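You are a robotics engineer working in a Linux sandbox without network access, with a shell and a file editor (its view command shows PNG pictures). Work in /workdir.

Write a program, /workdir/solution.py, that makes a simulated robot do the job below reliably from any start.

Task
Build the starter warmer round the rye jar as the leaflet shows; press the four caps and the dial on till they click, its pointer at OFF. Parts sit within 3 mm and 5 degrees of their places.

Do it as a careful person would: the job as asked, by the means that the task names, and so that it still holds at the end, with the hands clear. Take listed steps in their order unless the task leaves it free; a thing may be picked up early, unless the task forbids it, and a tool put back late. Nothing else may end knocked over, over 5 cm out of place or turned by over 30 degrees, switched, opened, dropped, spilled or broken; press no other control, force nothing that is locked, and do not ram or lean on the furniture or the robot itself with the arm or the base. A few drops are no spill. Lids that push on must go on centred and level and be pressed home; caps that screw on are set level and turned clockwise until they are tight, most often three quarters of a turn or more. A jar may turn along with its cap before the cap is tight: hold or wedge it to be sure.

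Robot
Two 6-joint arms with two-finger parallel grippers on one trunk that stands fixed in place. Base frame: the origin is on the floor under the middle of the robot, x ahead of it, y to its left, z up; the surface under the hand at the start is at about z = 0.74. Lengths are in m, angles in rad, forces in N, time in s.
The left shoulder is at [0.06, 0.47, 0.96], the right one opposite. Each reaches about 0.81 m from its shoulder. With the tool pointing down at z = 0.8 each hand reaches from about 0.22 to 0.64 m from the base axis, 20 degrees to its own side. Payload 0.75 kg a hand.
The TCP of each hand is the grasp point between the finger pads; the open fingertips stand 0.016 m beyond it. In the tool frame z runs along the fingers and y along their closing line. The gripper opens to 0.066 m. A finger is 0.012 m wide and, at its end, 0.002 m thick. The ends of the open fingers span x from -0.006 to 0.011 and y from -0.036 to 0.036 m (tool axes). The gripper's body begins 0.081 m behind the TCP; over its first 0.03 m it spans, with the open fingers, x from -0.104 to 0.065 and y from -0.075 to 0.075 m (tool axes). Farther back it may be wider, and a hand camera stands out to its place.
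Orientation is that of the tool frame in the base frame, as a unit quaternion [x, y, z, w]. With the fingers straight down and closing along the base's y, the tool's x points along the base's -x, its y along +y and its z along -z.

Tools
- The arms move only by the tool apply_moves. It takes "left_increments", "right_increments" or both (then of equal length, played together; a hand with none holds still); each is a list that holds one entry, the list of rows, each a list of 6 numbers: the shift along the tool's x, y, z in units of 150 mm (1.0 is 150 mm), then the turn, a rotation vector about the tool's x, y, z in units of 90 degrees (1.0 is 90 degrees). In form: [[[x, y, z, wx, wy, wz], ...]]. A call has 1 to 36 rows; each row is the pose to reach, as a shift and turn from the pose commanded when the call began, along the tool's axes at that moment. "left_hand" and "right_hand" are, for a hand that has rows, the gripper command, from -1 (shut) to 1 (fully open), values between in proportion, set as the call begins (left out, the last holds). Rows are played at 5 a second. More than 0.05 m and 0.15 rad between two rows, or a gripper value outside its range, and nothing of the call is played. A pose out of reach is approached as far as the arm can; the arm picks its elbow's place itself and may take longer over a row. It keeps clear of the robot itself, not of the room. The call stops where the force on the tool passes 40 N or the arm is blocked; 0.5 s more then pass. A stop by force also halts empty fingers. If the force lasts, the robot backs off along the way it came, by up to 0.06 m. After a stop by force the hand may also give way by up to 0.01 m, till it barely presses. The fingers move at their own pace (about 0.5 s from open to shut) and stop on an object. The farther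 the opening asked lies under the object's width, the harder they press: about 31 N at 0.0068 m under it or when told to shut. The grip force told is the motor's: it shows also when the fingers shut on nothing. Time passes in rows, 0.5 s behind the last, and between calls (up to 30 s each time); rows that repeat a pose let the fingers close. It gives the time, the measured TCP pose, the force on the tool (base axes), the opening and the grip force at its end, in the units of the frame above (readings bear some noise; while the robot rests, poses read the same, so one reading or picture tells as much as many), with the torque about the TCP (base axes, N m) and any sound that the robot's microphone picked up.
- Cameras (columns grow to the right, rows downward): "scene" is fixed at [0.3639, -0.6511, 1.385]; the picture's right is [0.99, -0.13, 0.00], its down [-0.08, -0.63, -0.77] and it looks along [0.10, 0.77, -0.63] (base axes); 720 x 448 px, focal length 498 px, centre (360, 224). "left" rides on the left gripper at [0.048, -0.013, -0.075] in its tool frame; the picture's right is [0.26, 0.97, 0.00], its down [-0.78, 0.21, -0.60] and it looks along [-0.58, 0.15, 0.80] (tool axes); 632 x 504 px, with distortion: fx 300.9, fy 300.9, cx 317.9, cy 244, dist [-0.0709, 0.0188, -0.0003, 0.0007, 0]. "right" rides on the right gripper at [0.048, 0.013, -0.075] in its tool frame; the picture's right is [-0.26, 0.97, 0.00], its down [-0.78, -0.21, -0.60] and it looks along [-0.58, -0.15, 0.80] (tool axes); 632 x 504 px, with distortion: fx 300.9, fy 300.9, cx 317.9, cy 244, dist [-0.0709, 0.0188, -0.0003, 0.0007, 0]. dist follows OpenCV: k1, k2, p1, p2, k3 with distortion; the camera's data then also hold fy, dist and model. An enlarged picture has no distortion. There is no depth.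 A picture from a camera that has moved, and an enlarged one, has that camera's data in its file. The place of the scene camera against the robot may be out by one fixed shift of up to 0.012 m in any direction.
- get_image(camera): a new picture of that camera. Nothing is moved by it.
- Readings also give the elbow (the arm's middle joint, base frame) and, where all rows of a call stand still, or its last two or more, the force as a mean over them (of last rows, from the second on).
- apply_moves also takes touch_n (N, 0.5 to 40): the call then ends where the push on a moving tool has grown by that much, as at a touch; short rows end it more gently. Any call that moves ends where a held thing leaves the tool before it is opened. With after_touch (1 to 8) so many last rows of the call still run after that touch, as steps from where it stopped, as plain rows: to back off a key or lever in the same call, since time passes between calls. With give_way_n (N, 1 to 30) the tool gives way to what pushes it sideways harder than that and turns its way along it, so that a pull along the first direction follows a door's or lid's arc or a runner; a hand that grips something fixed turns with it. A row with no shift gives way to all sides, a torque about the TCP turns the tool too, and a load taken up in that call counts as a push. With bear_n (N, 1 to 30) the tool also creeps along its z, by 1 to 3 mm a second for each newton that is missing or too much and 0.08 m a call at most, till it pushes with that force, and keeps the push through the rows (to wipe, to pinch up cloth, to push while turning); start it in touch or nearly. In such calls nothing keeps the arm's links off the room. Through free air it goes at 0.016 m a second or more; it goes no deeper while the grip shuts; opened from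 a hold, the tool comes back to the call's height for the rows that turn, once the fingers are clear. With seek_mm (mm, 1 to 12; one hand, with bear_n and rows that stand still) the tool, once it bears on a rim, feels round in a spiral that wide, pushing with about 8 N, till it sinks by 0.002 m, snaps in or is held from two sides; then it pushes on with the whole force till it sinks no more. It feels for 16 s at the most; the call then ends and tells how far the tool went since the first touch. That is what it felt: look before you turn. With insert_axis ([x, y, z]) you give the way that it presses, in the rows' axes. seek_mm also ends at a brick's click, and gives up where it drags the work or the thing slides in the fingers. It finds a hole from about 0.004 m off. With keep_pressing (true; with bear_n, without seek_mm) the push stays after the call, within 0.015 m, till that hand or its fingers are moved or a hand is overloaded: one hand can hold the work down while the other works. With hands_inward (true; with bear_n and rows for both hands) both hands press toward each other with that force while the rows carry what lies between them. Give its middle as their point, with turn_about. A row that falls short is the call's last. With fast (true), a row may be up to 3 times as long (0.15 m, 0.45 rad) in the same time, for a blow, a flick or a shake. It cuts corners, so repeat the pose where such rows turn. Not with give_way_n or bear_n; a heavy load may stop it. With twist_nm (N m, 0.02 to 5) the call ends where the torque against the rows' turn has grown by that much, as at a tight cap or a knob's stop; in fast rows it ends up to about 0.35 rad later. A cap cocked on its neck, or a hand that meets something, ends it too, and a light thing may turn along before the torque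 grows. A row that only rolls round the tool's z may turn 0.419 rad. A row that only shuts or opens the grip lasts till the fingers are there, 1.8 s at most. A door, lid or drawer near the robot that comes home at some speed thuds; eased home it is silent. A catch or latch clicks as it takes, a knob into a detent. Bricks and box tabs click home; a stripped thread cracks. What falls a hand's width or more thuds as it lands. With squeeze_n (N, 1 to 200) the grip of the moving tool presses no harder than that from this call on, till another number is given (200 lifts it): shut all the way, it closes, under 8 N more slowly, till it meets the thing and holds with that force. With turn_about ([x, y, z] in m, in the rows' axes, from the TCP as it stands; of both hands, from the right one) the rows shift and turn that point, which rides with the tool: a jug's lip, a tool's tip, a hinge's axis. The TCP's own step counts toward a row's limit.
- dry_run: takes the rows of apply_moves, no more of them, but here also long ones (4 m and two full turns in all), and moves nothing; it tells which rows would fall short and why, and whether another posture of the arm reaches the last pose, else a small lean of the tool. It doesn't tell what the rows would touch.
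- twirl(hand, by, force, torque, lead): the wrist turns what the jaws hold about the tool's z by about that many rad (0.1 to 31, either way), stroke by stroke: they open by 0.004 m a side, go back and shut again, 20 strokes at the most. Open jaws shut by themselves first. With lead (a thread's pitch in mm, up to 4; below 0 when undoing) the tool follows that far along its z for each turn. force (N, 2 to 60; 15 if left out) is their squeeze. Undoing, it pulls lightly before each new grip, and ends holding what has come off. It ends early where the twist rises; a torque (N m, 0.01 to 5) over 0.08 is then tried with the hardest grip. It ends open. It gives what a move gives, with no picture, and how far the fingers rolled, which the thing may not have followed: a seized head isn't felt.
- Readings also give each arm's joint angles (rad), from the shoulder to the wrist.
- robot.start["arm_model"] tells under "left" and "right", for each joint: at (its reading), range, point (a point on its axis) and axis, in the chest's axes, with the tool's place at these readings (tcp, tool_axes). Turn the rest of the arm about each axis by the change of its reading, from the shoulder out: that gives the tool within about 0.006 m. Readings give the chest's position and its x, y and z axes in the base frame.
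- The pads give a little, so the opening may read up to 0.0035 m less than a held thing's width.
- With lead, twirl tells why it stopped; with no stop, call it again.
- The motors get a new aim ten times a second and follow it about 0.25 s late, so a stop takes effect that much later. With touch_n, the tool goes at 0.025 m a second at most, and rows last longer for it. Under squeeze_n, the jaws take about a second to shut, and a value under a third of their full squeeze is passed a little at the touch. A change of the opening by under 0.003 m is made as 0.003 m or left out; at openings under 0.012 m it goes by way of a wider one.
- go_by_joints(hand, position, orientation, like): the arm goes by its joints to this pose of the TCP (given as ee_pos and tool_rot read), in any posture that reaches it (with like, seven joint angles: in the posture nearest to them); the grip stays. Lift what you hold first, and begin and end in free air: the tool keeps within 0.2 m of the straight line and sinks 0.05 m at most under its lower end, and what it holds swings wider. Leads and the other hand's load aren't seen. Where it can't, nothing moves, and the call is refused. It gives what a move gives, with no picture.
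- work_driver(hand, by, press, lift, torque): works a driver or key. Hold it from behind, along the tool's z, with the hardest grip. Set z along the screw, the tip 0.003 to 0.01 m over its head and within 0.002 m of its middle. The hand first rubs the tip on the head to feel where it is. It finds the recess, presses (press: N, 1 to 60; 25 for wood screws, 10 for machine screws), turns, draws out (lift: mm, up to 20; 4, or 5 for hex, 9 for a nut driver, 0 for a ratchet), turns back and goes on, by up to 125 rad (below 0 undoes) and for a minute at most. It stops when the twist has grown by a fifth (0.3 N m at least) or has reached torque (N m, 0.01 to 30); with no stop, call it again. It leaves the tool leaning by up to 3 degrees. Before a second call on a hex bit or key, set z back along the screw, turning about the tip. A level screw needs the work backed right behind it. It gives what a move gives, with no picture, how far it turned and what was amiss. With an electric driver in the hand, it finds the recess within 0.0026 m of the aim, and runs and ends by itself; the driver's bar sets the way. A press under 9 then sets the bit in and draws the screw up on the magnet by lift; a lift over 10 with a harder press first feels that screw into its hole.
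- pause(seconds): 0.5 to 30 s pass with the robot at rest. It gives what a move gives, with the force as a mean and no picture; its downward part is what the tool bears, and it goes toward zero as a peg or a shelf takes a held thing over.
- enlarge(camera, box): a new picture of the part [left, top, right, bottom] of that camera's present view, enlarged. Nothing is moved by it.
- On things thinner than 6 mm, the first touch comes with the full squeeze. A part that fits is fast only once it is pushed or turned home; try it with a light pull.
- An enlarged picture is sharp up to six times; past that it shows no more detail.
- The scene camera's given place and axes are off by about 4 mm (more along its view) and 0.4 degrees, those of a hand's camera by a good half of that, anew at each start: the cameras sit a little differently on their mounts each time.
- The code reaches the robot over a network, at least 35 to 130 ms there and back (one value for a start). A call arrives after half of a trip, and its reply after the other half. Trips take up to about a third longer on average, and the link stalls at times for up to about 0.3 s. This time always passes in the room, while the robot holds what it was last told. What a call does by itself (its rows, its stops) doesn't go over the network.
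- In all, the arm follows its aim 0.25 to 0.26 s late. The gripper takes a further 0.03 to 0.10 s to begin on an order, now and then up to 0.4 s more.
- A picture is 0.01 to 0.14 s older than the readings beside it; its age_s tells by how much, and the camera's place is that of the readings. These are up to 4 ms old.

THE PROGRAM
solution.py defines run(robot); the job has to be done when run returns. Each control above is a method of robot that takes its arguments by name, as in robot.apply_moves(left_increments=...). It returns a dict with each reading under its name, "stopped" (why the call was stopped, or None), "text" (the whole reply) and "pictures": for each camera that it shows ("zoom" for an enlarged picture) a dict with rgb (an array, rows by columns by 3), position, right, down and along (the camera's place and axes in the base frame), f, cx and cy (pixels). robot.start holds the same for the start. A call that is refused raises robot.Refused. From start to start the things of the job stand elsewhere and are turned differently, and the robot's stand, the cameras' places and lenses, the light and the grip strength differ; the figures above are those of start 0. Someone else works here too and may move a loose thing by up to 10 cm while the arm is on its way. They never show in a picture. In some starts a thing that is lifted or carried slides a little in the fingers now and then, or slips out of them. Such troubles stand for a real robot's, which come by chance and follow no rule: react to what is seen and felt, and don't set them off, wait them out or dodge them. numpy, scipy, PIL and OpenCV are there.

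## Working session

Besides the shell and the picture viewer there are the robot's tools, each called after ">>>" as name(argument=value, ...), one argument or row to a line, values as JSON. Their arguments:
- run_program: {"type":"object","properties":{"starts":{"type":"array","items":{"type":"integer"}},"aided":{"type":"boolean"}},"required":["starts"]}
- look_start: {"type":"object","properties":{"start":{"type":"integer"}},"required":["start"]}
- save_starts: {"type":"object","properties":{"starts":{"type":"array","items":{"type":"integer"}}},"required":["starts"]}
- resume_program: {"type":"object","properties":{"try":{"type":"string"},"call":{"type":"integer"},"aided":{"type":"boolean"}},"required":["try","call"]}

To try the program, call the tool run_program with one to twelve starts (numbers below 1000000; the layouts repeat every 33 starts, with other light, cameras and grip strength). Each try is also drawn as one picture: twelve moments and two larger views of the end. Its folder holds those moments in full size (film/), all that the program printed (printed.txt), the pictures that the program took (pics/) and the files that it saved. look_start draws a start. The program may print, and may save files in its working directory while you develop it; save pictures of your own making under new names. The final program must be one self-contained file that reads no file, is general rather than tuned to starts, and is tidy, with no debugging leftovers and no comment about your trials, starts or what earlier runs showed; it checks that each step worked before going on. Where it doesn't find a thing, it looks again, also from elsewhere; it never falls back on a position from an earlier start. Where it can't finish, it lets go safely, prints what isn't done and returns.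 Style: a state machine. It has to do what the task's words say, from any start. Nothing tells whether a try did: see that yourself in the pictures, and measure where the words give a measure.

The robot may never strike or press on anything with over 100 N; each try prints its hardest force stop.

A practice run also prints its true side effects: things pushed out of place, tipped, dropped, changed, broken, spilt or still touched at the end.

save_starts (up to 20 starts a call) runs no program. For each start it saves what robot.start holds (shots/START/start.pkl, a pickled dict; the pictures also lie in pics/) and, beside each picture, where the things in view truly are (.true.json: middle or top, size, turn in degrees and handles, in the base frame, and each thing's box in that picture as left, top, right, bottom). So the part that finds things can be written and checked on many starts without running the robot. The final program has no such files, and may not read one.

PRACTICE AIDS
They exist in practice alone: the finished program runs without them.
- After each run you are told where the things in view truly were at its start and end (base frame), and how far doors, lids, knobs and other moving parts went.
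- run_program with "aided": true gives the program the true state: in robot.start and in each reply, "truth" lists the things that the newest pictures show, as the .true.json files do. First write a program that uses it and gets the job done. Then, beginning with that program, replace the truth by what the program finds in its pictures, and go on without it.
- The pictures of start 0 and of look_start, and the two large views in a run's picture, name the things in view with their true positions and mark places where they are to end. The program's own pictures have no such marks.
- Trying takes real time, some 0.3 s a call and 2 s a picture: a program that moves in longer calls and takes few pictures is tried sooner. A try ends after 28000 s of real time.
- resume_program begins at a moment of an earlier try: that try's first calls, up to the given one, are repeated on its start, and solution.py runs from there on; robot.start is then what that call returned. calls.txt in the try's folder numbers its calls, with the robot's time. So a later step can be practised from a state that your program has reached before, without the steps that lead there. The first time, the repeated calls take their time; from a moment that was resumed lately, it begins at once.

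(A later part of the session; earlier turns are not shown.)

```bash
cd /workdir && cat src/c_view.py
```

```text
# ---------------------------------------------------------------- pictures

WOOD = np.array([180.0, 151.0, 114.0])
# Ranges of the logarithms of red to green, of green, and of blue to green, all against the table's wood.
COLOURS = {"wood": ((-0.07, 0.08), (-0.5, 0.5), (-0.11, 0.11)),
           "white": ((-0.28, -0.07), (0.15, 2), (0.14, 0.42)),
           "steel": ((-0.28, -0.08), (-0.3, 0.5), (0.16, 0.42)),
           "black": ((-0.3, 0.1), (-4, -0.33), (0.05, 0.5)),
           "teal": ((-4, -0.3), (-4, 0.35), (0.02, 0.45)),
           "gold": ((-0.16, 0.22), (-0.9, 1), (-4, -0.28)),
           "orange": ((0.2, 4), (-1.2, 0.5), (-4, 0.05))}
# How far from an outline its edges are sought, pass by pass.
COARSE = np.array([8, 5, 3, 2, 1.2, 1]) * MM
FINE = np.array([3, 2, 1.2, 1, 1]) * MM
SCATTER = np.random.default_rng(0).normal(0, 1.4, (12000, 6))  # the twists tried on a pose, in units of its spread


class View:
    """A picture with the pose of its camera. Its features are per-pixel measures of colour."""

    def __init__(self, picture, arm=None):
        self.rgb = np.asarray(picture["rgb"])
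        self.size = np.array(self.rgb.shape[1::-1])
        self.focal, self.centre = picture["f"], np.array([picture["cx"], picture["cy"]])
        self.distortion = picture.get("dist")
        axes = np.stack([picture["right"], picture["down"], picture["along"]], 1)
        self.told = pose(rot(rotvec(axes)), picture["position"])
        self.arm, self.features = arm, {}
        if arm:
            self.joints, self.opening = arm.joints, arm.opening
        self.place()

    def place(self):
        """Sets the camera's pose by what is now known of its arm."""
        self.frame, self.fingers = self.told, []
        if self.arm:
            self.tool = self.arm.tool_at(self.joints)
            self.frame = self.tool @ self.arm.mount
            self.fingers = [Solid(finger(sign, self.opening)).at(self.tool) for sign in (-1, 1)]
        self.eye = self.frame[:3, 3]

    def pixels(self, points):
        seen = (points - self.eye) @ self.frame[:3, :3]
        depth = np.maximum(seen[..., 2], 1e-3)
        x, y = seen[..., 0] / depth, seen[..., 1] / depth
        if self.distortion is not None:
            k1, k2, p1, p2, k3 = self.distortion
            r2 = np.minimum(x * x + y * y, 4)
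            gain = 1 + r2 * (k1 + r2 * (k2 + r2 * k3))
            x, y = x * gain + 2 * p1 * x * y + p2 * (r2 + 2 * x * x), y * gain + p1 * (r2 + 2 * y * y) + 2 * p2 * x * y
        return np.stack([x, y], -1) * self.focal + self.centre

    def shows(self, points, screens=(), margin=0.002):
        """Which points lie in the picture and behind neither a finger nor one of the screens."""
        pixels = self.pixels(points)
        shown = ((pixels > 3) & (pixels < self.size - 4)).all(-1)
        for solid in self.fingers:
            shown &= ~solid.hides(self.eye, points, margin)
        for solid in screens:
            shown &= ~solid.hides(self.eye, points, 0.001)
        return shown

    def shade(self, solids, margin):
        """The part of the picture that some solids cover, widened by so many pixels."""
        image = np.zeros(self.rgb.shape[:2], "u1")
        for solid in solids:
            ahead = solid.corners[(solid.corners - self.eye) @ self.frame[:3, 2] > 0.02]
            if len(ahead):
                cv2.fillConvexPoly(image, cv2.convexHull(self.pixels(ahead).astype("i4")), 1)
        return cv2.dilate(image, np.ones((2 * margin + 1, 2 * margin + 1), "u1"))

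    def feature(self, name):
        if name not in self.features:
            if len(self.features) > 2:
                self.features.clear()
            wood = self.arm.wood if self.arm else WOOD
            self.features[name] = colour_feature(self.rgb * (WOOD / wood).astype("f4"), name)
        return self.features[name]

    def mask(self, colour):
        """Where the picture shows one of the colours, from 0 to 1."""
        logs = np.log(cv2.GaussianBlur(self.rgb.astype("f4"), (0, 0), 0.8) + 3) - np.log(self.arm.wood + 3).astype("f4")
        logs[..., ::2] -= logs[..., 1:2]
        low, high = np.array(COLOURS[colour], "f4").T
        return np.clip(np.minimum(logs - low, high - logs).min(-1) / 0.04 + 0.5, 0, 1)


def colour_feature(rgb, name):
    red, green, blue = cv2.split(rgb)
    if name == "teal":
        return 150 * np.log((green + 25) / (red + 25))
    if name == "gold":
        return 150 * np.log((green + 25) / (blue + 25))
    if name == "glass":
        return 100 * np.log(cv2.merge([(blue + 25) ** 2 / (red + 25) ** 2, green + 25]))
    return {"red": red, "blue": blue}[name]


def sample(image, pixels):
    pixels = np.clip(pixels, -1e4, 1e4).astype("f4")
    return cv2.remap(image, pixels[..., 0], pixels[..., 1], cv2.INTER_LINEAR, borderMode=cv2.BORDER_REPLICATE)


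def nearest_edges(image, pixels, normals, sign, reach):
    """Offset along each normal to the best edge of a sign within its reach, and that edge's strength."""
    steps = np.arange(-np.ceil(reach.max()) - 2, np.ceil(reach.max()) + 2.01, 0.5)
    across = pixels[:, None] + steps[None, :, None] * normals[:, None]
    along = (normals[:, ::-1] * [-1, 1])[:, None]
    profile = sum(sample(image, across + k * along) for k in (-1.5, -0.5, 0.5, 1.5)) / 4
    slope = (profile[:, 4:] - profile[:, :-4] + profile[:, 3:-1] - profile[:, 1:-3]) / 3
    slope = slope * sign if sign else np.linalg.norm(slope, axis=-1)
    inner, steps = slope[:, 1:-1], steps[3:-3]
    share = steps / reach[:, None]
    merit = np.where((inner >= slope[:, :-2]) & (inner > slope[:, 2:]) & (abs(share) < 1.2), inner, 0) * np.exp(-0.5 * share ** 2)
    best, rows = merit.argmax(1), np.arange(len(pixels))
    before, peak, after = (slope[rows, best + k] for k in range(3))
    finer = np.clip(0.5 * (before - after) / np.minimum(before - 2 * peak + after, -1e-6), -1, 1)
    return steps[best] + 0.5 * finer, np.where(merit.max(1) > 0, peak, 0)


def halfway(rgb, pixels, normals):
    """Offset along each normal to where the colour has changed by half; ratios of colours put an edge off that."""
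    steps = np.linspace(-2.5, 2.5, 11)
    across = pixels[:, None] + steps[None, :, None] * normals[:, None]
    along = (normals[:, ::-1] * [-1, 1])[:, None]
    profile = sum(sample(rgb, across + k * along).astype(float) for k in (-1.5, -0.5, 0.5, 1.5))
    change = profile[:, -1:] - profile[:, :1]
    share = np.clip(((profile - profile[:, :1]) * change).sum(-1) / ((change ** 2).sum(-1) + 1), 0, 1)
    return 2.75 - 0.5 * share.sum(1)


# An outline is a list of (feature, sign, rows of point and tangent). With sign 1 the feature is
# higher on the tangent's left as the camera sees it, with -1 lower; with 0 it just differs.

def joined(*pieces):
    """One outline from triples of an outline, the pose at which it stands and the solids that may hide it."""
    def outline(eye):
        for piece, frame, screens in pieces:
            for name, sign, rows in piece(carry(inverse(frame), eye)):
                rows = np.c_[carry(frame, rows[:, :3]), rows[:, 3:] @ frame[:3, :3].T]
                for solid in screens:
                    rows = rows[~solid.hides(eye, rows[:, :3], 0.001)]
                yield name, sign, rows
    return outline


def above(outline, height):
    return lambda eye: [(name, sign, rows[rows[:, 2] >= height]) for name, sign, rows in outline(eye)]


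@dataclass
class Fit:
    frame: np.ndarray
    support: float  # the share of the outline in view that was found in the pictures
    count: int  # how many outline points were found
    sought: int  # and how many were in view
    information: np.ndarray


def traced(view, outline, frame, screens):
    """Yields feature, sign, points, pixels, normals and pixels a metre for each piece of an outline that a view shows."""
    for name, sign, rows in outline(carry(inverse(frame), view.eye)):
        rows = rows[view.shows(carry(frame, rows[:, :3]), screens)]
        if len(rows):
            points = carry(frame, rows[:, :3])
            pixels = view.pixels(points)
            tangents = unit(view.pixels(points + 1e-4 * rows[:, 3:] @ frame[:3, :3].T) - pixels)
            yield name, sign, rows[:, :3], pixels, tangents[:, ::-1] * [1, -1], view.focal / np.linalg.norm(points - view.eye, axis=1)


def drift(view, frame, points):
    """How the pixels of some points of a frame move with each of its six twists."""
    seen = carry(frame, points)
    shifts = np.stack([(view.pixels(seen + 1e-5 * axis) - view.pixels(seen)) / 1e-5 for axis in frame[:3, :3].T], -1)
    return np.concatenate([shifts, np.cross(points[:, None], shifts)], -1)


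def measure(view, outline, frame, reach, screens):
    """Looks for an outline's edges near where a pose puts them.

    Returns rows of the point, the edge's pixel, its normal, its strength and the reach in pixels.
    """
    found = [np.zeros((0, 9))]
    for name, sign, points, pixels, normals, scales in traced(view, outline, frame, screens):
        reaches = np.clip(reach * scales, 1.5, 40)
        offsets, strengths = nearest_edges(view.feature(name), pixels, normals, sign, reaches)
        pixels = pixels + offsets[:, None] * normals
        if name in ("teal", "gold"):
            pixels = pixels + halfway(view.rgb, pixels, normals)[:, None] * normals
        found.append(np.c_[points, pixels, normals, strengths, reaches])
    return np.vstack(found)


def fit(views, outline, guess, spread, reaches, screens=(), prior=None):
    """Moves a pose till its outline lies on the pictures' edges.

    spread is how far the pose may lie from the prior (by default the guess), along and about its own
    axes; reaches are the search distances of the passes, in metres.
    """
    frame, prior = guess, guess if prior is None else prior
    stiffness = np.diag(1 / np.square(spread))
    for reach in reaches:
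        marks = [(view, measure(view, outline, frame, reach, screens)) for view in views]
        for _ in range(4):
            information, pull, count, total = np.zeros((6, 6)), np.zeros(6), 0, 0
            for view, rows in marks:
                total += len(rows)
                rows = rows[rows[:, 7] > 1.5]
                normals, pixels = rows[:, 5:7], rows[:, 8]
                miss = ((view.pixels(carry(frame, rows[:, :3])) - rows[:, 3:5]) * normals).sum(1)
                slope = np.einsum("ni,nij->nj", normals, drift(view, frame, rows[:, :3]))
                weight = 1 / (1 + (miss / (0.3 * pixels)) ** 2) ** 2 / (0.7 + 0.15 * pixels) ** 2
                information += slope.T @ (slope * weight[:, None])
                pull += slope.T @ (weight * miss)
                count += int(((abs(miss) < 0.4 * pixels) & (rows[:, 7] > 5)).sum())
            pull += stiffness @ untwist(inverse(prior) @ frame)
            frame = frame @ twist(-np.linalg.solve(information + stiffness, pull))
    return Fit(frame, count / max(total, 1), count, total, information)


def promising(view, outline, guess, spread, screens):
    """Yields some well distinct twists of a pose, out of very many, that put its outline on the picture's edges."""
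    twists, votes, offsets = SCATTER * spread, -0.15 * (SCATTER ** 2).sum(1), []
    for name, sign, points, pixels, normals, scales in traced(view, outline, guess, screens):
        blur = max(0.0004 * scales.mean(), 0.8)
        image, across = cv2.GaussianBlur(view.feature(name), (0, 0), blur), 1.5 * blur * normals[:, None]
        moves = twists @ drift(view, guess, points).transpose(0, 2, 1)
        step = sample(image, pixels[:, None] + moves + across) - sample(image, pixels[:, None] + moves - across)
        votes += np.clip((step * sign if sign else np.linalg.norm(step, axis=-1)) / 15, 0, 1).sum(0)
        offsets.append((moves @ (normals / scales[:, None])[..., None])[::3, :, 0])
    for _ in range(5 * bool(offsets)):
        best = votes.argmax()
        yield twists[best]
        votes[np.mean(np.square(np.vstack(offsets).T - np.vstack(offsets)[:, best]), 1) < MM ** 2] = -np.inf


def search(view, outline, guess, spread, screens=(), lift=0.0):
    """Fits an outline from a guess and, unless nearly all of it is found there, from other promising poses.

    These lie round the guess and, with a lift, round a pose that much higher too.
    """
    first = best = fit([view], outline, guess, spread, FINE, screens)
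    for centre in [guess] + [raised(guess, lift)] * bool(lift):
        for start in promising(view, outline, centre, spread, screens):
            if best.support > 0.9:
                return best
            found = fit([view], outline, centre @ twist(start), spread, FINE[1:], screens, prior=guess)
            if found.count > max(best.count, 1.1 * first.count + 2):
                best = found
    return best


class Grid:
    """A level patch of the room, as a picture from above: columns along x, rows along y."""

    def __init__(self, x0, x1, y0, y1, cell):
        self.xs, self.ys, self.cell = np.arange(x0, x1, cell), np.arange(y0, y1, cell), cell

    def points(self, z):
        x, y = np.meshgrid(self.xs, self.ys)
        return np.stack([x, y, np.full_like(x, z)], -1)

    def seen(self, view, image, z):
        """What a view's image shows at each cell at height z, and where it shows anything."""
        points = self.points(z)
        shown = view.shows(points[::3, ::3], margin=0.004).repeat(3, 0).repeat(3, 1)
        return sample(image, view.pixels(points)), shown[:len(self.ys), :len(self.xs)]

    def cells(self, points):
        return np.round((points[..., :2] - (self.xs[0], self.ys[0])) / self.cell).astype(int)

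    def covered(self, solid):
        """The cells that lie under a solid."""
        mask = np.zeros((len(self.ys), len(self.xs)), "u1")
        return cv2.fillConvexPoly(mask, cv2.convexHull(self.cells(solid.corners).astype("i4")), 1) > 0

    def stencil(self, half, yaw=0.0):
        """The x and y of a square of cells, in axes turned by yaw."""
        steps = np.arange(-int(half / self.cell), int(half / self.cell) + 1) * self.cell
        x, y = np.meshgrid(steps, steps)
        return x * np.cos(yaw) + y * np.sin(yaw), y * np.cos(yaw) - x * np.sin(yaw)

    def peaks(self, score, count, distance):
        """The highest cells of a score, each at least so far from the others, as (score, row, column)."""
        score, found = score.copy(), []
        for _ in range(count):
            row, column = np.unravel_index(score.argmax(), score.shape)
            found.append((score[row, column], row, column))
            cv2.circle(score, (int(column), int(row)), int(distance / self.cell), -1e9, -1)
        return found


def spread_over(image, stencil):
    return cv2.filter2D(image.astype("f4"), -1, stencil.astype("f4"), borderType=cv2.BORDER_CONSTANT)


def likeness(image, shown, pattern, area):
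    """Normalised correlation of a pattern over its area with the shown part of an image."""
    shown = shown.astype("f4")
    image = (image - image.mean()) / (image.std() + 1e-6) * shown
    cells = spread_over(shown, area) + 1e-3
    sum_image, sum_pattern = spread_over(image, area), spread_over(shown, pattern * area)
    both = spread_over(image, pattern * area) - sum_image * sum_pattern / cells
    own = spread_over(image * image, area) - sum_image ** 2 / cells
    other = spread_over(shown, pattern ** 2 * area) - sum_pattern ** 2 / cells
    return np.where(cells > 0.6 * area.sum(), both / np.sqrt(np.maximum(own * other, 1)), 0)
```

```bash
cd /workdir && cat src/d_parts.py
```

```text
# ---------------------------------------------------------------- the things on the table

BASE_TOP = 0.772
RACK_TOP = 0.766
RACK_FLOOR = 0.746
CORNERS = 0.05 * np.array([(1, 1), (-1, 1), (-1, -1), (1, -1)])
QUARTER = np.pi / 2


class Thing:
    """Something on the table. Its frame lies in the middle of its foot, unless its kind says otherwise."""
    period = 0.0  # the turn after which it looks the same; 0 for a round thing
    floor = TABLE  # the height of its frame where it waits
    levels = (0.0,)  # the heights in its frame at which its pattern is seen
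    least = 0.75  # the likeness to its pattern that a find must have
    sure = 0.55  # the share of its outline that has to be found from close by
    grips = ((0.0, 0.0, np.arange(0, 360, 15) * DEG),)  # where it may be held, and which ways the hand may face
    lowest = 0.0025  # how far down the fingertips go on it
    spare = 0.016  # how much wider than its width the fingers open
    tilts = (-40, 45)  # how far, in degrees, the hand that holds it may tilt
    lift = 0.012  # how far it goes straight up from where it waits
    stray = (0.004, 0.004, 0.003, 0.004, 0.004, 0.2)  # how far it may shift and turn from its seat, in its own axes
    leeway = 0.0035  # how far from there it may show and yet count as in its seat
    sturdy = True  # whether it stays put in the fingers while it is felt into its seat
    clicks = False  # whether it has to be pressed on till it clicks
    racked = False  # whether it waits upright in a rack
    crown, stance = -1.0, None  # the height above which it shows well among others, and how far it may lean in its rack
    flush = False  # whether its edges lie flush with the fingers that hold it
    play = (0.003, 0.0015, 0.003, 0.015, 0.03, 0.03)  # how far it may shift and turn between the fingers, in the tool's axes

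    def __init__(self, frame):
        self.frame = self.home = frame
        self.riders = []  # the things that stand in it or on it

    def move(self, frame):
        """Notes a new pose, for its riders too."""
        for rider in self.riders:
            rider.frame = frame @ inverse(self.frame) @ rider.frame
        self.frame = frame

    def bodies(self):
        return [solid.at(self.frame) for solid in self.solids]

    @classmethod
    def opening(cls):
        return min(cls.width + cls.spare, WIDEST)

    @classmethod
    @lru_cache(maxsize=None)
    def skin(cls):
        return np.vstack([solid.skin() for solid in cls.solids])

    @classmethod
    def pinch(cls, hold):
        """The middle of where the finger pads meet it, in the tool frame."""
        return PAD[carry(hold, PAD)[:, 2] < cls.height].mean(0)

    @classmethod
    @lru_cache(maxsize=None)
    def holds(cls, degrees):
        """The poses, in its own frame, at which a hand with this tilt can hold it with the gripper's body clear."""
        tilt, body, holds = degrees * DEG, hand_balls(WIDEST)[hand_balls(WIDEST)[:, 3] > 0], []
        for x, y, facings in cls.grips:
            for facing in facings:
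                hold = pointing_down((0, 0, 0), facing, tilt)
                hold[2, 3] = cls.lowest - carry(hold, PAD)[:, 2].min()
                hold[:2, 3] = (x, y) - carry(hold, cls.pinch(hold))[:2]
                if all((solid.gap(carry(hold, body[:, :3])) > body[:, 3]).all() for solid in cls.solids):
                    holds.append(hold)
        return holds

    @classmethod
    def yaws(cls):
        return np.arange(0, cls.period, 5 * DEG) if cls.period else np.zeros(1)

    @classmethod
    def mosaic(cls, views, grid):
        """How much of the thing's colour the views show at each cell, and which cells they show."""
        total, count = 0, 0
        for view in views:
            mask = view.mask(cls.colour)
            images, shown = zip(*[grid.seen(view, mask, cls.floor + level) for level in cls.levels])
            total, count = total + np.min(images, 0) * np.all(shown, 0), count + np.all(shown, 0)
        return total / np.maximum(count, 1), count > 0

    @classmethod
    def pattern(cls, x, y):
        """How it looks from above, and the area that this pattern covers."""
        return 1.0 * (np.hypot(x, y) < cls.radius), 1.0 * (np.hypot(x, y) < cls.radius + 0.01)

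    @classmethod
    def turned(cls, frame, views):
        """Settles the turn of a find whose pattern does not tell it."""
        return frame


class Leaflet(Thing):
    """Its frame lies in the middle of its front edge."""
    name, colour, radius, period = "leaflet", "wood", 0.21, 2 * np.pi
    least = 0.5
    solids = [Solid([(x, y, z) for x, z in ((0, 0), (0.15, 0.28), (0.3, 0)) for y in (-0.215, 0.215)])]

    @classmethod
    def yaws(cls):
        return np.arange(-30, 31, 2) * DEG

    @classmethod
    def pattern(cls, x, y):
        return 1.0 - (x > 0) * (abs(y) < 0.203), 1.0 * (abs(x - 0.01) < 0.03) * (abs(y) < 0.23)

    @staticmethod
    def outline(eye):
        return [("blue", 1, segment((0, 0.19, 0), (0, -0.19, 0), 60))]


class Base(Thing):
    """Its frame lies in the middle of the ring, on the top face, with the dial's panel toward -y."""
    name, radius, period, floor = "base", 0.145, 2 * np.pi, BASE_TOP
    solids = [block(-0.068, 0.068, -0.125, 0.068, TABLE - BASE_TOP, 0)]
    least, sure = 0.4, 0.7
    # It is held by the outer wall of a socket.
    grips = ([(0.063 * np.sign(x), y, (QUARTER, -QUARTER)) for x, y in CORNERS]
             + [(x, 0.063, (0, np.pi)) for x in (-0.05, 0.05)])
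    width, spare, lowest, height, tilts = 0.01, 0.011, -0.006, 0.0, (-20, 35)

    @classmethod
    def mosaic(cls, views, grid):
        return brightest(views, grid, "blue", cls.floor)

    @classmethod
    def pattern(cls, x, y):
        socket = (abs(abs(x) - 0.05) < 0.0095) & (abs(abs(y) - 0.05) < 0.0095)
        panel = (abs(x) < 0.062) & (abs(y + 0.093) < 0.027)
        beyond = np.maximum(abs(x) - 0.068, abs(y + 0.0285) - 0.0965)
        return (beyond < 0) * (1 - 0.9 * socket - 0.25 * panel), 1.0 * (beyond < 0.015)

    @staticmethod
    def outline(eye):
        return [("blue", 1, rectangle(-0.068, 0.068, -0.125, 0.068, 0, 0.01, 0.005)),
                ("blue", -1, rectangle(-0.0618, 0.0618, -0.12, -0.0663, 0, 0.003, 0.006)),
                ("blue", -1, np.vstack([square(0.0095, 0, 0.002, 0.004, x, y) for x, y in CORNERS]))]


class Rack(Thing):
    """A wooden block with a row of slots along its y."""
    period, least, sure = np.pi, 0.35, 0.4

    @classmethod
    def mosaic(cls, views, grid):
        return brightest(views, grid, "red", RACK_TOP, most=1.35 * WOOD[0])

    @classmethod
    def pattern(cls, x, y):
        slot = (abs(x) < cls.slot[0]) & (abs(y[..., None] - cls.slots).min(-1) < cls.slot[1] + 0.001)
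        beyond = np.maximum(abs(x) - cls.half[0], abs(y) - cls.half[1])
        return (beyond < 0) * (1 - 1.2 * slot), 1.0 * (beyond < 0.008)

    @classmethod
    def outline(cls, eye):
        (x, y), (wide, long), z = cls.half, cls.slot, RACK_TOP - TABLE
        return [("red", 1, rectangle(-x, x, -y, y, z, 0.004, 0.005)),
                ("red", -1, np.vstack([rectangle(-wide, wide, at - long, at + long, z, 0.001, wide / 6) for at in cls.slots]))]


class PaneRack(Rack):
    name, radius, easy_reach = "pane rack", 0.106, 0.578
    half, slot, slots = (0.0545, 0.0895), (0.047, 0.003), 0.045 * (np.arange(4) - 1.5)
    solids = [slab(0.055, 0.09, 0, RACK_TOP - TABLE)]


class PostRack(Rack):
    name, radius, easy_reach = "post rack", 0.103, 0.6
    half, slot, slots = (0.0247, 0.0997), (0.0101, 0.0101), 0.05 * (np.arange(4) - 1.5)
    solids = [slab(0.025, 0.1, 0, RACK_TOP - TABLE)]


class Dial(Thing):
    """Its pointer lies along x."""
    name, colour, radius, height = "dial", "orange", 0.013, 0.017
    levels = (0.004, 0.016)
    least, width, lowest, clicks = 0.6, 0.026, 0.004, True
    solids = [drum(radius, 0, height)]
    shape = Shape(lathe((radius, 0), (radius, 0.0152), (radius - MM, 0.0162)))
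    pointer = Shape(block(0.002, 0.0125, -0.00095, 0.00095, 0.0162, height).corners)

    @classmethod
    def outline(cls, eye):
        pointer = cls.pointer.silhouette(eye, 0.0007)
        return [("teal", -1, cls.shape.silhouette(eye)), ("red", -1, pointer[abs(pointer[:, 3]) > 0.5])]

    @classmethod
    def turned(cls, frame, views):
        rings = carry(frame, [arc(radius, cls.height, 90)[:, :3] for radius in (0.005, 0.007, 0.009, 0.0105)])
        light = sum(np.where(view.shows(rings), sample(view.feature("red"), view.pixels(rings)), 255) for view in views)
        return frame @ flat(yaw=(light.sum(0).argmin() + 0.5) * 4 * DEG)


class Plate(Thing):
    name, colour, radius, height = "heat plate", "steel", 0.029, 0.012
    levels = (height,)
    least, width, lowest, leeway = 0.8, 0.058, 0.004, 0.0022
    solids = [drum(radius, 0, height)]

    @classmethod
    def outline(cls, eye):
        return [("blue", 1, arc(0.02755, cls.height, 72))]


class Jar(Thing):
    name, colour, radius, height = "jar", "gold", 0.027, 0.076
    levels = (0.065, 0.074)
    least, width, lowest, tilts, leeway = 0.6, 0.054, 0.054, (-20, 60), 0.0018
    solids = [drum(radius, 0, height)]
    shape = Shape(lathe((0.0265, 0.063), (0.0265, 0.074), (0.0255, 0.075)))

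    @classmethod
    def outline(cls, eye):
        return [("gold", 1, cls.shape.silhouette(eye, 0.004))]


class Post(Thing):
    name, colour, radius, period, floor = "post", "teal", 0.009, QUARTER, RACK_FLOOR
    shoulder, height, racked = 0.118, 0.134, True
    levels = (0.03, 0.05, 0.07, 0.09, 0.11)
    solids = [slab(0.008, 0.008, 0, shoulder), drum(0.003, shoulder, height)]
    grips = ((0.0, 0.0, np.arange(4) * QUARTER),)
    least, width, spare, lowest, tilts, lift = 0.4, 0.016, 0.012, 0.075, (-25, 10), 0.028
    sure, flush, leeway = 0.45, True, 0.0045
    crown, stance = 0.117, (0.0003, 0.0003, 0.001, 0.03, 0.03, 0.03)
    shape = Shape(solids[0].corners)

    @classmethod
    def yaws(cls):
        return np.zeros(1)

    @classmethod
    def outline(cls, eye):
        """The outer edges of the prongs' tops, and the rim of those faces that show their colour."""
        sides, tops = cls.shape.silhouette(eye, 0.003, graze=0.02), square(0.0079, cls.shoulder, 0.0007, 0.0007)
        tops = tops[(abs(tops[:, :2]).min(1) > 0.0044) & ~cls.solids[1].hides(eye, tops[:, :3], 0.0005)]
        return [("teal", 1, np.vstack([tops, sides[sides[:, 2] < cls.shoulder - MM]]))]


class Pane(Thing):
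    """Its face lies along x and z."""
    name, radius, period, floor, height, racked = "pane", 0.0455, np.pi, RACK_FLOOR, 0.096, True
    solids = [slab(0.0455, 0.0015, 0, height)]
    grips = ((0.0, 0.0, (0, np.pi)),)
    width, spare, lowest, tilts, lift = 0.003, 0.011, 0.062, (-25, 15), 0.028
    crown, stance = 0.085, (0.001, 0.0005, 0.001, 0.05, 0.004, 0.02)
    play, stray = (0.004, 0.0005, 0.004, 0.01, 0.05, 0.01), (0.001, 0.004, 0.003, 0.004, 0.004, 0.05)
    sure, leeway, sturdy = 0.45, 0.0045, False

    @classmethod
    def outline(cls, eye):
        """The strip of its top edge with the nearer bevel, and the faint rim of its face."""
        end, top, face, bevel = cls.radius, cls.height, 0.0015, 0.0023
        bend = end - bevel
        lines = [((x, -face, z), (x, face, z), 5) for x, z in ((-bend, top), (bend, top), (end, top - bevel))]
        for y in (-face, face):
            lines += [((-bend, y, top), (0.015, y, top), 12), ((0.015, y, top), (bend, y, top), 12),
                      ((bend, y, top), (end, y, top - bevel), 3)]
        y = face if abs(eye[0]) < end else -face
        lines += [((end, y, top - 0.005), (end, y, 0.06), 14), ((end, y, 0.06), (end, y, 0.003), 12),
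                  ((bend, face, 0), (-bend, face, 0), 14)]
        mirror = np.r_[np.copysign(1, eye[:2]), 1]
        return [("glass", 0, np.vstack([segment(a * mirror, b * mirror, count) for a, b, count in lines]))]


class Frame(Thing):
    name, colour, radius, height, period = "top frame", "white", 0.087, 0.008, QUARTER
    levels = (height,)
    solids = [block(0.038, 0.061, -0.061, 0.061, 0, 0.008).at(flat(yaw=k * QUARTER)) for k in range(4)]
    grips = [(0.0495 * np.cos(a), 0.0495 * np.sin(a), (a + QUARTER, a - QUARTER)) for a in np.arange(4) * QUARTER]
    width, lowest, tilts = 0.023, 0.0015, (-20, 35)
    sure, stray = 0.5, (0.004, 0.004, 0.003, 0.03, 0.03, 0.2)

    @classmethod
    def pattern(cls, x, y):
        out = np.maximum(abs(x), abs(y))
        return 1.0 * (out > 0.038) * (out < 0.061), 1.0 * (out < 0.07)

    @classmethod
    def outline(cls, eye):
        return [("blue", 1, square(0.0606, cls.height, 0.008, 0.004)),
                ("blue", -1, np.vstack([square(0.0384, cls.height, 0.003, 0.004)]
                                       + [arc(0.0038, cls.height, 10, x, y) for x, y in CORNERS]))]


class Cap(Thing):
    name, colour, radius, height = "cap", "black", 0.009, 0.013
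    levels = (0.002, 0.011)
    width, lowest, sturdy, clicks = 0.018, 0.0035, False, True
    solids = [drum(radius, 0, height)]
    shape = Shape(lathe((radius, 0), (radius, height - 1.2 * MM), (radius - 1.2 * MM, height)))

    @classmethod
    def outline(cls, eye):
        return [("red", -1, cls.shape.silhouette(eye))]


class Lid(Thing):
    name, colour, radius, height, period = "lid", "teal", 0.057, 0.03, QUARTER
    levels = (0.009,)
    width, lowest, stray = 0.02, 0.014, Frame.stray
    solids = [slab(0.043, 0.043, 0, 0.01), drum(0.01, 0.01, height)]
    shape = Shape(np.vstack([lathe((0.0118, 0.0058), (0.0118, 0.008), (0.011, 0.009), facets=32) + (x, y, 0)
                             for x, y in 0.62 * CORNERS]))

    @classmethod
    def pattern(cls, x, y):
        beyond = np.hypot(np.maximum(abs(x) - 0.031, 0), np.maximum(abs(y) - 0.031, 0)) - 0.012
        return 1.0 * (beyond < 0), 1.0 * (beyond < 0.012)

    @classmethod
    def outline(cls, eye):
        return [("teal", 1, cls.shape.silhouette(eye, 0.003))]


def brightest(views, grid, feature, z, most=np.inf):
    """The brightest that any of the views shows at each cell, and which cells they show."""
    images, shown = zip(*[grid.seen(view, cv2.GaussianBlur(view.feature(feature), (0, 0), view.focal / 400), z)
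                          for view in views])
    return np.minimum(np.max(np.multiply(images, shown), 0), most), np.any(shown, 0)


def candidates(kind, views, area, count, others=()):
    """The places in an area (x from, to, y from, to) that look most like a kind of thing, off the other solids."""
    grid = Grid(*area, np.clip(kind.radius / 40, 0.0015, 0.004))
    image, shown = kind.mosaic(views, grid)
    yaws = kind.yaws()
    scores = np.array([likeness(image, shown, *kind.pattern(*grid.stencil(kind.radius + 0.025, yaw))) for yaw in yaws])
    best = scores.max(0)
    for solid in others:
        best[grid.covered(solid)] = 0
    return [(score, flat(grid.xs[column], grid.ys[row], kind.floor, yaws[scores[:, row, column].argmax()]))
            for score, row, column in grid.peaks(best, count, kind.radius * 1.5) if score > kind.least]
```

```bash
cd /workdir && cat src/e_bench.py
```

```text
# ---------------------------------------------------------------- the bench

WORKSPACE = (0.2, 0.84, -0.54, 0.56)
TABLE_TOP = block(0, 1.2, -1, 1, 0.6, TABLE)
TRUNK = block(-0.3, 0.186, -0.4, 0.4, 0.6, 0.95)
NEIGHBOURS = [block(0.2, 1, 0.54, 1, TABLE, 0.86), block(0.7, 1, -1, -0.36, TABLE, 1.0)]
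UNSURVEYED = [block(0.2, 0.75, -0.6, 0.6, TABLE, 0.885),
              Solid([(x, y, z) for x, z in ((0.62, TABLE), (0.78, 1.04), (1.0, TABLE)) for y in (-1, 1)])]
SURVEY_SPOTS = {"left": ((0.33, 0.05), (0.55, 0.05), (0.66, 0.15), (0.6, 0.33), (0.35, 0.33)),
                "right": ((0.33, -0.02), (0.55, -0.02), (0.62, -0.25), (0.38, -0.25))}
# Height, distance toward the shoulder, and in degrees how far round the base and how far turned the camera is.
BASE_POSTURES = ((0.32, 0.1, 0, 0), (0.25, 0.14, 70, -50), (0.25, 0.05, 0, -115), (0.24, 0.24, 0, -20),
                 (0.3, 0.18, -60, -30), (0.25, 0.14, -70, 60), (0.25, 0.05, 0, 115), (0.3, 0.18, 60, 40))


def clearance(bulk, solids, enough=0.03):
    """The least room between some balls and some solids, told up to what is enough."""
    least, lows, highs = enough, bulk[:, :3] - bulk[:, 3:] - enough, bulk[:, :3] + bulk[:, 3:] + enough
    lowest, highest = lows.min(0), highs.max(0)
    for solid in solids:
        low, high = solid.corners.min(0), solid.corners.max(0)
        if (highest > low).all() and (lowest < high).all():
            near = bulk[((highs > low) & (lows < high)).all(1)]
            least = (solid.gap(near[:, :3]) - near[:, 3]).min(initial=least)
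    return least


class Clutter:
    """All that is neither bare table nor a known thing, taken to stand some centimetres high."""
    top = TABLE + 0.05

    def __init__(self, views, solids):
        self.grid = grid = Grid(*WORKSPACE, 0.004)
        bare, steepest = np.zeros((2, len(grid.ys), len(grid.xs)))
        for view in views:
            wood, shown = grid.seen(view, view.mask("wood"), TABLE)
            hidden = grid.seen(view, view.shade(solids, 6), TABLE)[0] > 0
            steep = shown * np.where(hidden, 0.01, unit(view.eye - grid.points(TABLE))[..., 2])
            bare, steepest = np.where(steep > steepest, np.maximum(wood, hidden), bare), np.maximum(steep, steepest)
        patches = cv2.connectedComponents(cv2.morphologyEx((bare > 0.5).astype("u1"), cv2.MORPH_OPEN, np.ones((3, 3), "u1")))[1]
        taken = (patches != np.bincount(patches[patches > 0]).argmax()).astype("u1")
        taken = cv2.morphologyEx(taken, cv2.MORPH_OPEN, np.ones((4, 4), "u1"))
        taken[[0, -1]] = taken[:, [0, -1]] = 1
        self.distance = (cv2.distanceTransform(1 - taken, cv2.DIST_L2, 5) - cv2.distanceTransform(taken, cv2.DIST_L2, 5)) * grid.cell
        self.corners = np.array([(WORKSPACE[0], WORKSPACE[2], TABLE), (WORKSPACE[1], WORKSPACE[3], self.top)])

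    def gap(self, points):
        column, row = np.clip(self.grid.cells(points), 0, np.array(self.distance.shape[::-1]) - 1).T
        return np.maximum(self.distance[row, column], points[:, 2] - self.top)


class Bench:
    """What is known of the things on the table, and the means to look at them and to move among them."""

    def __init__(self, robot):
        self.robot = robot
        self.left, self.right = self.arms = Arm(robot, "left"), Arm(robot, "right")
        self.lenses = {arm: robot.start["pictures"][arm.name] for arm in self.arms}
        self.base, self.clutter = None, None
        self.things, self.parked = [], set()
        self.stands, self.sightings = [], []  # the poses that the base has had, and how the hands saw it there

    def all(self, kind):
        return [thing for thing in self.things if isinstance(thing, kind)]

    def carrier(self, thing):
        """What a thing stands in or on, or None where that is the table."""
        return next((other for other in self.things if thing in other.riders), None)

    def loose(self):
        """The parts that stand on the table."""
        return [part for part in self.all((Dial, Plate, Jar, Frame, Cap, Lid)) if not self.carrier(part)]

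    def lifted(self, thing):
        if self.carrier(thing):
            self.carrier(thing).riders.remove(thing)

    def bodies(self, *without):
        return [solid for thing in self.things if thing not in without for solid in thing.bodies()]

    def obstacles(self, *without):
        return [TABLE_TOP, TRUNK] + NEIGHBOURS + ([self.clutter] if self.clutter else UNSURVEYED) + self.bodies(*without)

    # ---- moving

    def route(self, arm, goal, hand, solids):
        """The lowest way up, across and down to a set of joint readings that keeps clear, or None."""
        def room(path):
            return clearance(np.vstack([arm.bulk(joints, hand) for joints in path]), solids)

        def rise(joints, height):
            tool = arm.tool_at(joints)
            count = int(np.ceil(max(height - tool[2, 3], 0) / 0.03))
            return [joints] + [arm.drawn_in(raised(tool, (height - tool[2, 3]) * (k + 1) / count)) for k in range(count)]

        ends = min(room([arm.joints]), room([goal]))
        best = None
        for height in np.arange(min(arm.tool[2, 3], arm.tool_at(goal)[2, 3]), 1.14, 0.025):
            up, down = rise(arm.joints, height), rise(goal, height)[::-1]
            if any(joints is None for joints in up + down):
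                break
            across = list(np.linspace(up[-1], down[0], int(abs(down[0] - up[-1]).max() / 0.04) + 2))
            free = min(room(across) - 0.01, room(up + down))
            if best is None or free > best[0] + 0.001:
                best = free, up[1:] + up[-1:] * (len(up) > 1) + across[-1:] * (1 + (len(down) > 1)) + down[1:]
            if free > min(0.015, ends - 0.001) and room(across) > 0.02:
                break
        return best[1] if best and best[0] > min(0, ends - 0.011) else None

    def travel(self, arm, goal, opening=None):
        """Takes an arm, with what it holds, to a set of joint readings; the other arm gets out of the way first."""
        other = self.left if arm is self.right else self.right
        if other not in self.parked:
            self.park(other)
        self.go(arm, goal, opening)

    def go(self, arm, goal, opening=None):
        hand = hand_balls(round(max(arm.opening, opening or 0), 3))
        if arm.load:
            hand = np.vstack([hand, balls(carry(inverse(arm.hold), arm.load.skin()), 0)])
        path = None if goal is None else self.route(arm, goal, hand, self.obstacles(arm.load))
        if path is None:
            raise Setback(f"there is no clear way for the {arm.name} arm")
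        self.parked.discard(arm)
        arm.pursue(path, rest=2, opening=opening)

    def park(self, arm):
        self.go(arm, arm.solve(pointing_down((0.33, 0.45 * arm.side, 1.06), 0)))
        self.parked.add(arm)

    # ---- looking

    def picture(self, arm, around=None, margin=0.02):
        """A new picture from a hand at rest; enlarged, where points are given, to what lies round them."""
        if around is None:
            return View(self.robot.get_image(camera=arm.name)["pictures"][arm.name], arm)
        whole = View(self.lenses[arm], arm)
        pixels = whole.pixels(around)
        pad = margin * whole.focal / np.linalg.norm(around.mean(0) - whole.eye)
        low, high = np.clip(pixels.min(0) - pad, 0, whole.size), np.clip(pixels.max(0) + pad, 0, whole.size)
        size = whole.size * np.clip(((high - low) / whole.size).max(), 1 / 5, 1)
        corner = np.clip((low + high - size) / 2, 0, whole.size - size)
        box = [int(round(value)) for value in (*corner, *corner + size)]
        return View(self.robot.enlarge(camera=arm.name, box=box)["pictures"]["zoom"], arm)

    def face(self, arm, target, height, away=0.0, round_by=0.0, turn=0.0, opening=WIDEST):
        """Shows a point to a hand's camera, from a height over it and some way toward the shoulder."""
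        bearing = arm.bearing(target)
        for extra in np.arange(0, 0.3, 0.02):
            eye = target + height * UP - rot([0, 0, bearing + round_by]) @ [away, 0, 0] - rot([0, 0, bearing]) @ [extra, 0, 0]
            joints = arm.solve(arm.looking(eye, target, bearing + turn))
            if joints is not None and clearance(arm.bulk(joints, hand_balls(WIDEST)), self.obstacles()) > 0.015:
                self.travel(arm, joints, opening)
                return True
        return False

    def screens(self, thing):
        """The solids that can hide a part of a thing."""
        foot = thing.frame[2, 3]
        return [solid for other in self.things if other is not thing and not isinstance(other, Pane)
                for solid in other.bodies() if solid.corners[:, 2].max() > foot + 0.005]

    # ---- calibration

    def glimpse_base(self, view, middle, half):
        """The base as one picture shows it, allowing for a camera whose pose is known only roughly."""
        grid = Grid(middle[0] - half, middle[0] + half, middle[1] - half, middle[1] + half, 0.004)
        image, shown = Base.mosaic([view], grid)
        yaws = Base.yaws()
        scores = np.array([likeness(image, shown, *Base.pattern(*grid.stencil(0.165, yaw))) for yaw in yaws])
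        fits = []
        for sector in np.split(np.arange(len(yaws)), 6):
            for score, row, column in grid.peaks(scores[sector].max(0), 2, 0.05):
                if score > 0.6 * scores.max():
                    yaw = yaws[sector[scores[sector, row, column].argmax()]]
                    fits.append(fit([view], Base.outline, flat(grid.xs[column], grid.ys[row], BASE_TOP, yaw),
                                    [0.03] * 3 + [0.1] * 3, np.array([10, 7, 4, 2.5, 1.5, 1]) * MM))
        best = max(fits, key=lambda found: found.count * found.support, default=None)
        return best if best and best.support > 0.65 and best.count > 90 else None

    def search_base(self):
        for arm, x, y in ((self.left, 0.46, 0.08), (self.left, 0.56, 0.1), (self.left, 0.38, 0.02),
                          (self.right, 0.5, -0.1), (self.left, 0.48, 0.25), (self.right, 0.4, -0.2)):
            if self.face(arm, np.array([x, y, BASE_TOP]), 0.36, 0.1, opening=0):
                found = self.glimpse_base(self.picture(arm), (x, y), 0.3)
                if found:
                    self.base = self.base or Base(found.frame)
                    self.base.move(level(found.frame, BASE_TOP))
                    return
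        raise Setback("the base is not in sight")

    def sight_base(self, arm, count):
        """Measures the base from so many postures of an arm, and corrects the arm's errors by them."""
        middle, seen = carry(self.base.frame, [0, -0.0285, 0]), 0
        for height, away, round_by, turn in BASE_POSTURES:
            if seen == count or not self.face(arm, middle, height, away, round_by * DEG, turn * DEG, opening=0):
                continue
            view = self.picture(arm, self.base.bodies()[0].corners, 0.015 if seen > 2 else 0.04)
            found = self.glimpse_base(view, middle, 0.2)
            if found:
                seen += 1
                spread = np.linalg.inv(found.information) + np.diag([0.2 * MM] * 3 + [0.0007] * 3) ** 2
                self.sightings.append((arm, view.joints, inverse(view.frame) @ found.frame, len(self.stands) - 1,
                                       np.linalg.cholesky(np.linalg.inv(spread)).T))
                self.adjust()
        if seen < count * 0.6:
            raise Lost(self.base, f"is not seen well enough by the {arm.name} camera")

    def calibrate(self, count):
        """Measures the base where it now stands with both hands."""
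        self.stands.append(self.base.frame)
        for arm in self.arms:
            self.sight_base(arm, count)

    def adjust(self):
        """Finds the encoder offsets, camera mounts and base poses that explain all sightings of the base."""
        stands, split = self.stands, 2 * len(ERRORS)
        spreads = np.r_[ERRORS, ERRORS, np.ones(3 * len(stands))]

        def misses(values):
            for arm, errors in zip(self.arms, (values * spreads)[:split].reshape(2, -1)):
                arm.correct(errors)
            self.stands = [stand @ flat(x, y, 0, yaw) for stand, (x, y, yaw) in zip(stands, values[split:].reshape(-1, 3))]
            return np.concatenate([values] + [weight @ untwist(inverse(arm.tool_at(joints) @ arm.mount @ seen) @ self.stands[k])
                                              for arm, joints, seen, k, weight in self.sightings])

        values = np.r_[self.left.errors, self.right.errors, np.zeros(3 * len(stands))] / spreads
        misses(least_squares(misses, values, x_scale="jac", loss="soft_l1", f_scale=2, max_nfev=12).x)
        self.base.move(self.stands[-1])

    # ---- finding things

    def overview(self, arm, spots):
        """Pictures from high above some places on the table."""
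        return [self.picture(arm) for x, y in spots
                if self.face(arm, np.array([x, y, TABLE]), 0.38, 0.08, 0, -arm.bearing((x, y)))]

    def learn_wood(self, arm, views):
        """Notes the table's colour in a hand's camera; all other colours are judged against it."""
        grid = Grid(0.3, 0.64, -0.3, 0.33, 0.005)
        seen = [grid.seen(view, view.rgb.astype("f4"), TABLE) for view in views]
        if seen:
            arm.wood = np.median(np.vstack([image[shown] for image, shown in seen]), 0)

    def find(self, kind, views, count, others):
        """Up to so many things of a kind, apart from some other solids; both their pattern and their outline have to fit."""
        finds = []
        for score, frame in candidates(kind, views, WORKSPACE, count + 2, others):
            frame = kind.turned(frame, views)
            found = fit(views, kind.outline, frame, [0.004, 0.004, 1e-5, 1e-5, 1e-5, 0.05], COARSE[1:4], self.screens(kind(frame)))
            if found.support > 0.22:
                finds.append((score + found.support, kind(found.frame)))
        return [thing for _, thing in sorted(finds, key=lambda find: -find[0])[:count]]

    def take_stock(self, views):
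        """Finds all things in the pictures; returns the names of those that are missing."""
        self.things, missing = [self.base], []
        for view in views:
            view.place()
        for kind, count in ((Leaflet, 1), (Lid, 1), (Frame, 1), (Jar, 1), (PaneRack, 1), (PostRack, 1), (Plate, 1),
                            (Dial, 1), (Cap, 4)):
            found = self.find(kind, views, count, self.bodies())
            self.things += found
            missing += [kind.name] * (count - len(found))
        for rack_kind, kind in ((PostRack, Post), (PaneRack, Pane)):
            for rack in self.all(rack_kind):
                rack.riders = [kind(rack.frame @ flat(0, y, RACK_FLOOR - TABLE)) for y in rack.slots]
                self.things += rack.riders
        if not missing:
            self.clutter = Clutter(views, self.bodies())
        return missing

    def relocate(self, thing):
        """Looks for a thing from above: round its last place, and then all over the table."""
        if isinstance(thing, Base):
            return self.search_base()
        if isinstance(thing, (Post, Pane)):
            raise Lost(thing, "has fallen")
        x, y = thing.frame[:2, 3]
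        nearer = min(self.arms, key=lambda arm: np.linalg.norm(arm.shoulder[:2] - (x, y)))
        rounds = ((nearer, ((x, y), (x - 0.08, y + 0.06), (x + 0.05, y - 0.06))),
                  *((arm, SURVEY_SPOTS[arm.name]) for arm in self.arms))
        views = []
        for arm, spots in rounds:
            views += self.overview(arm, spots)
            found = views and self.find(type(thing), views, 1, self.bodies(thing, *thing.riders))
            if found:
                turn = wrap(yaw_of(found[0].frame) - yaw_of(thing.frame), thing.period or 2 * np.pi)
                return thing.move(flat(*found[0].frame[:3, 3], yaw_of(thing.frame) + turn))
        raise Lost(thing, "is nowhere to be seen")
```

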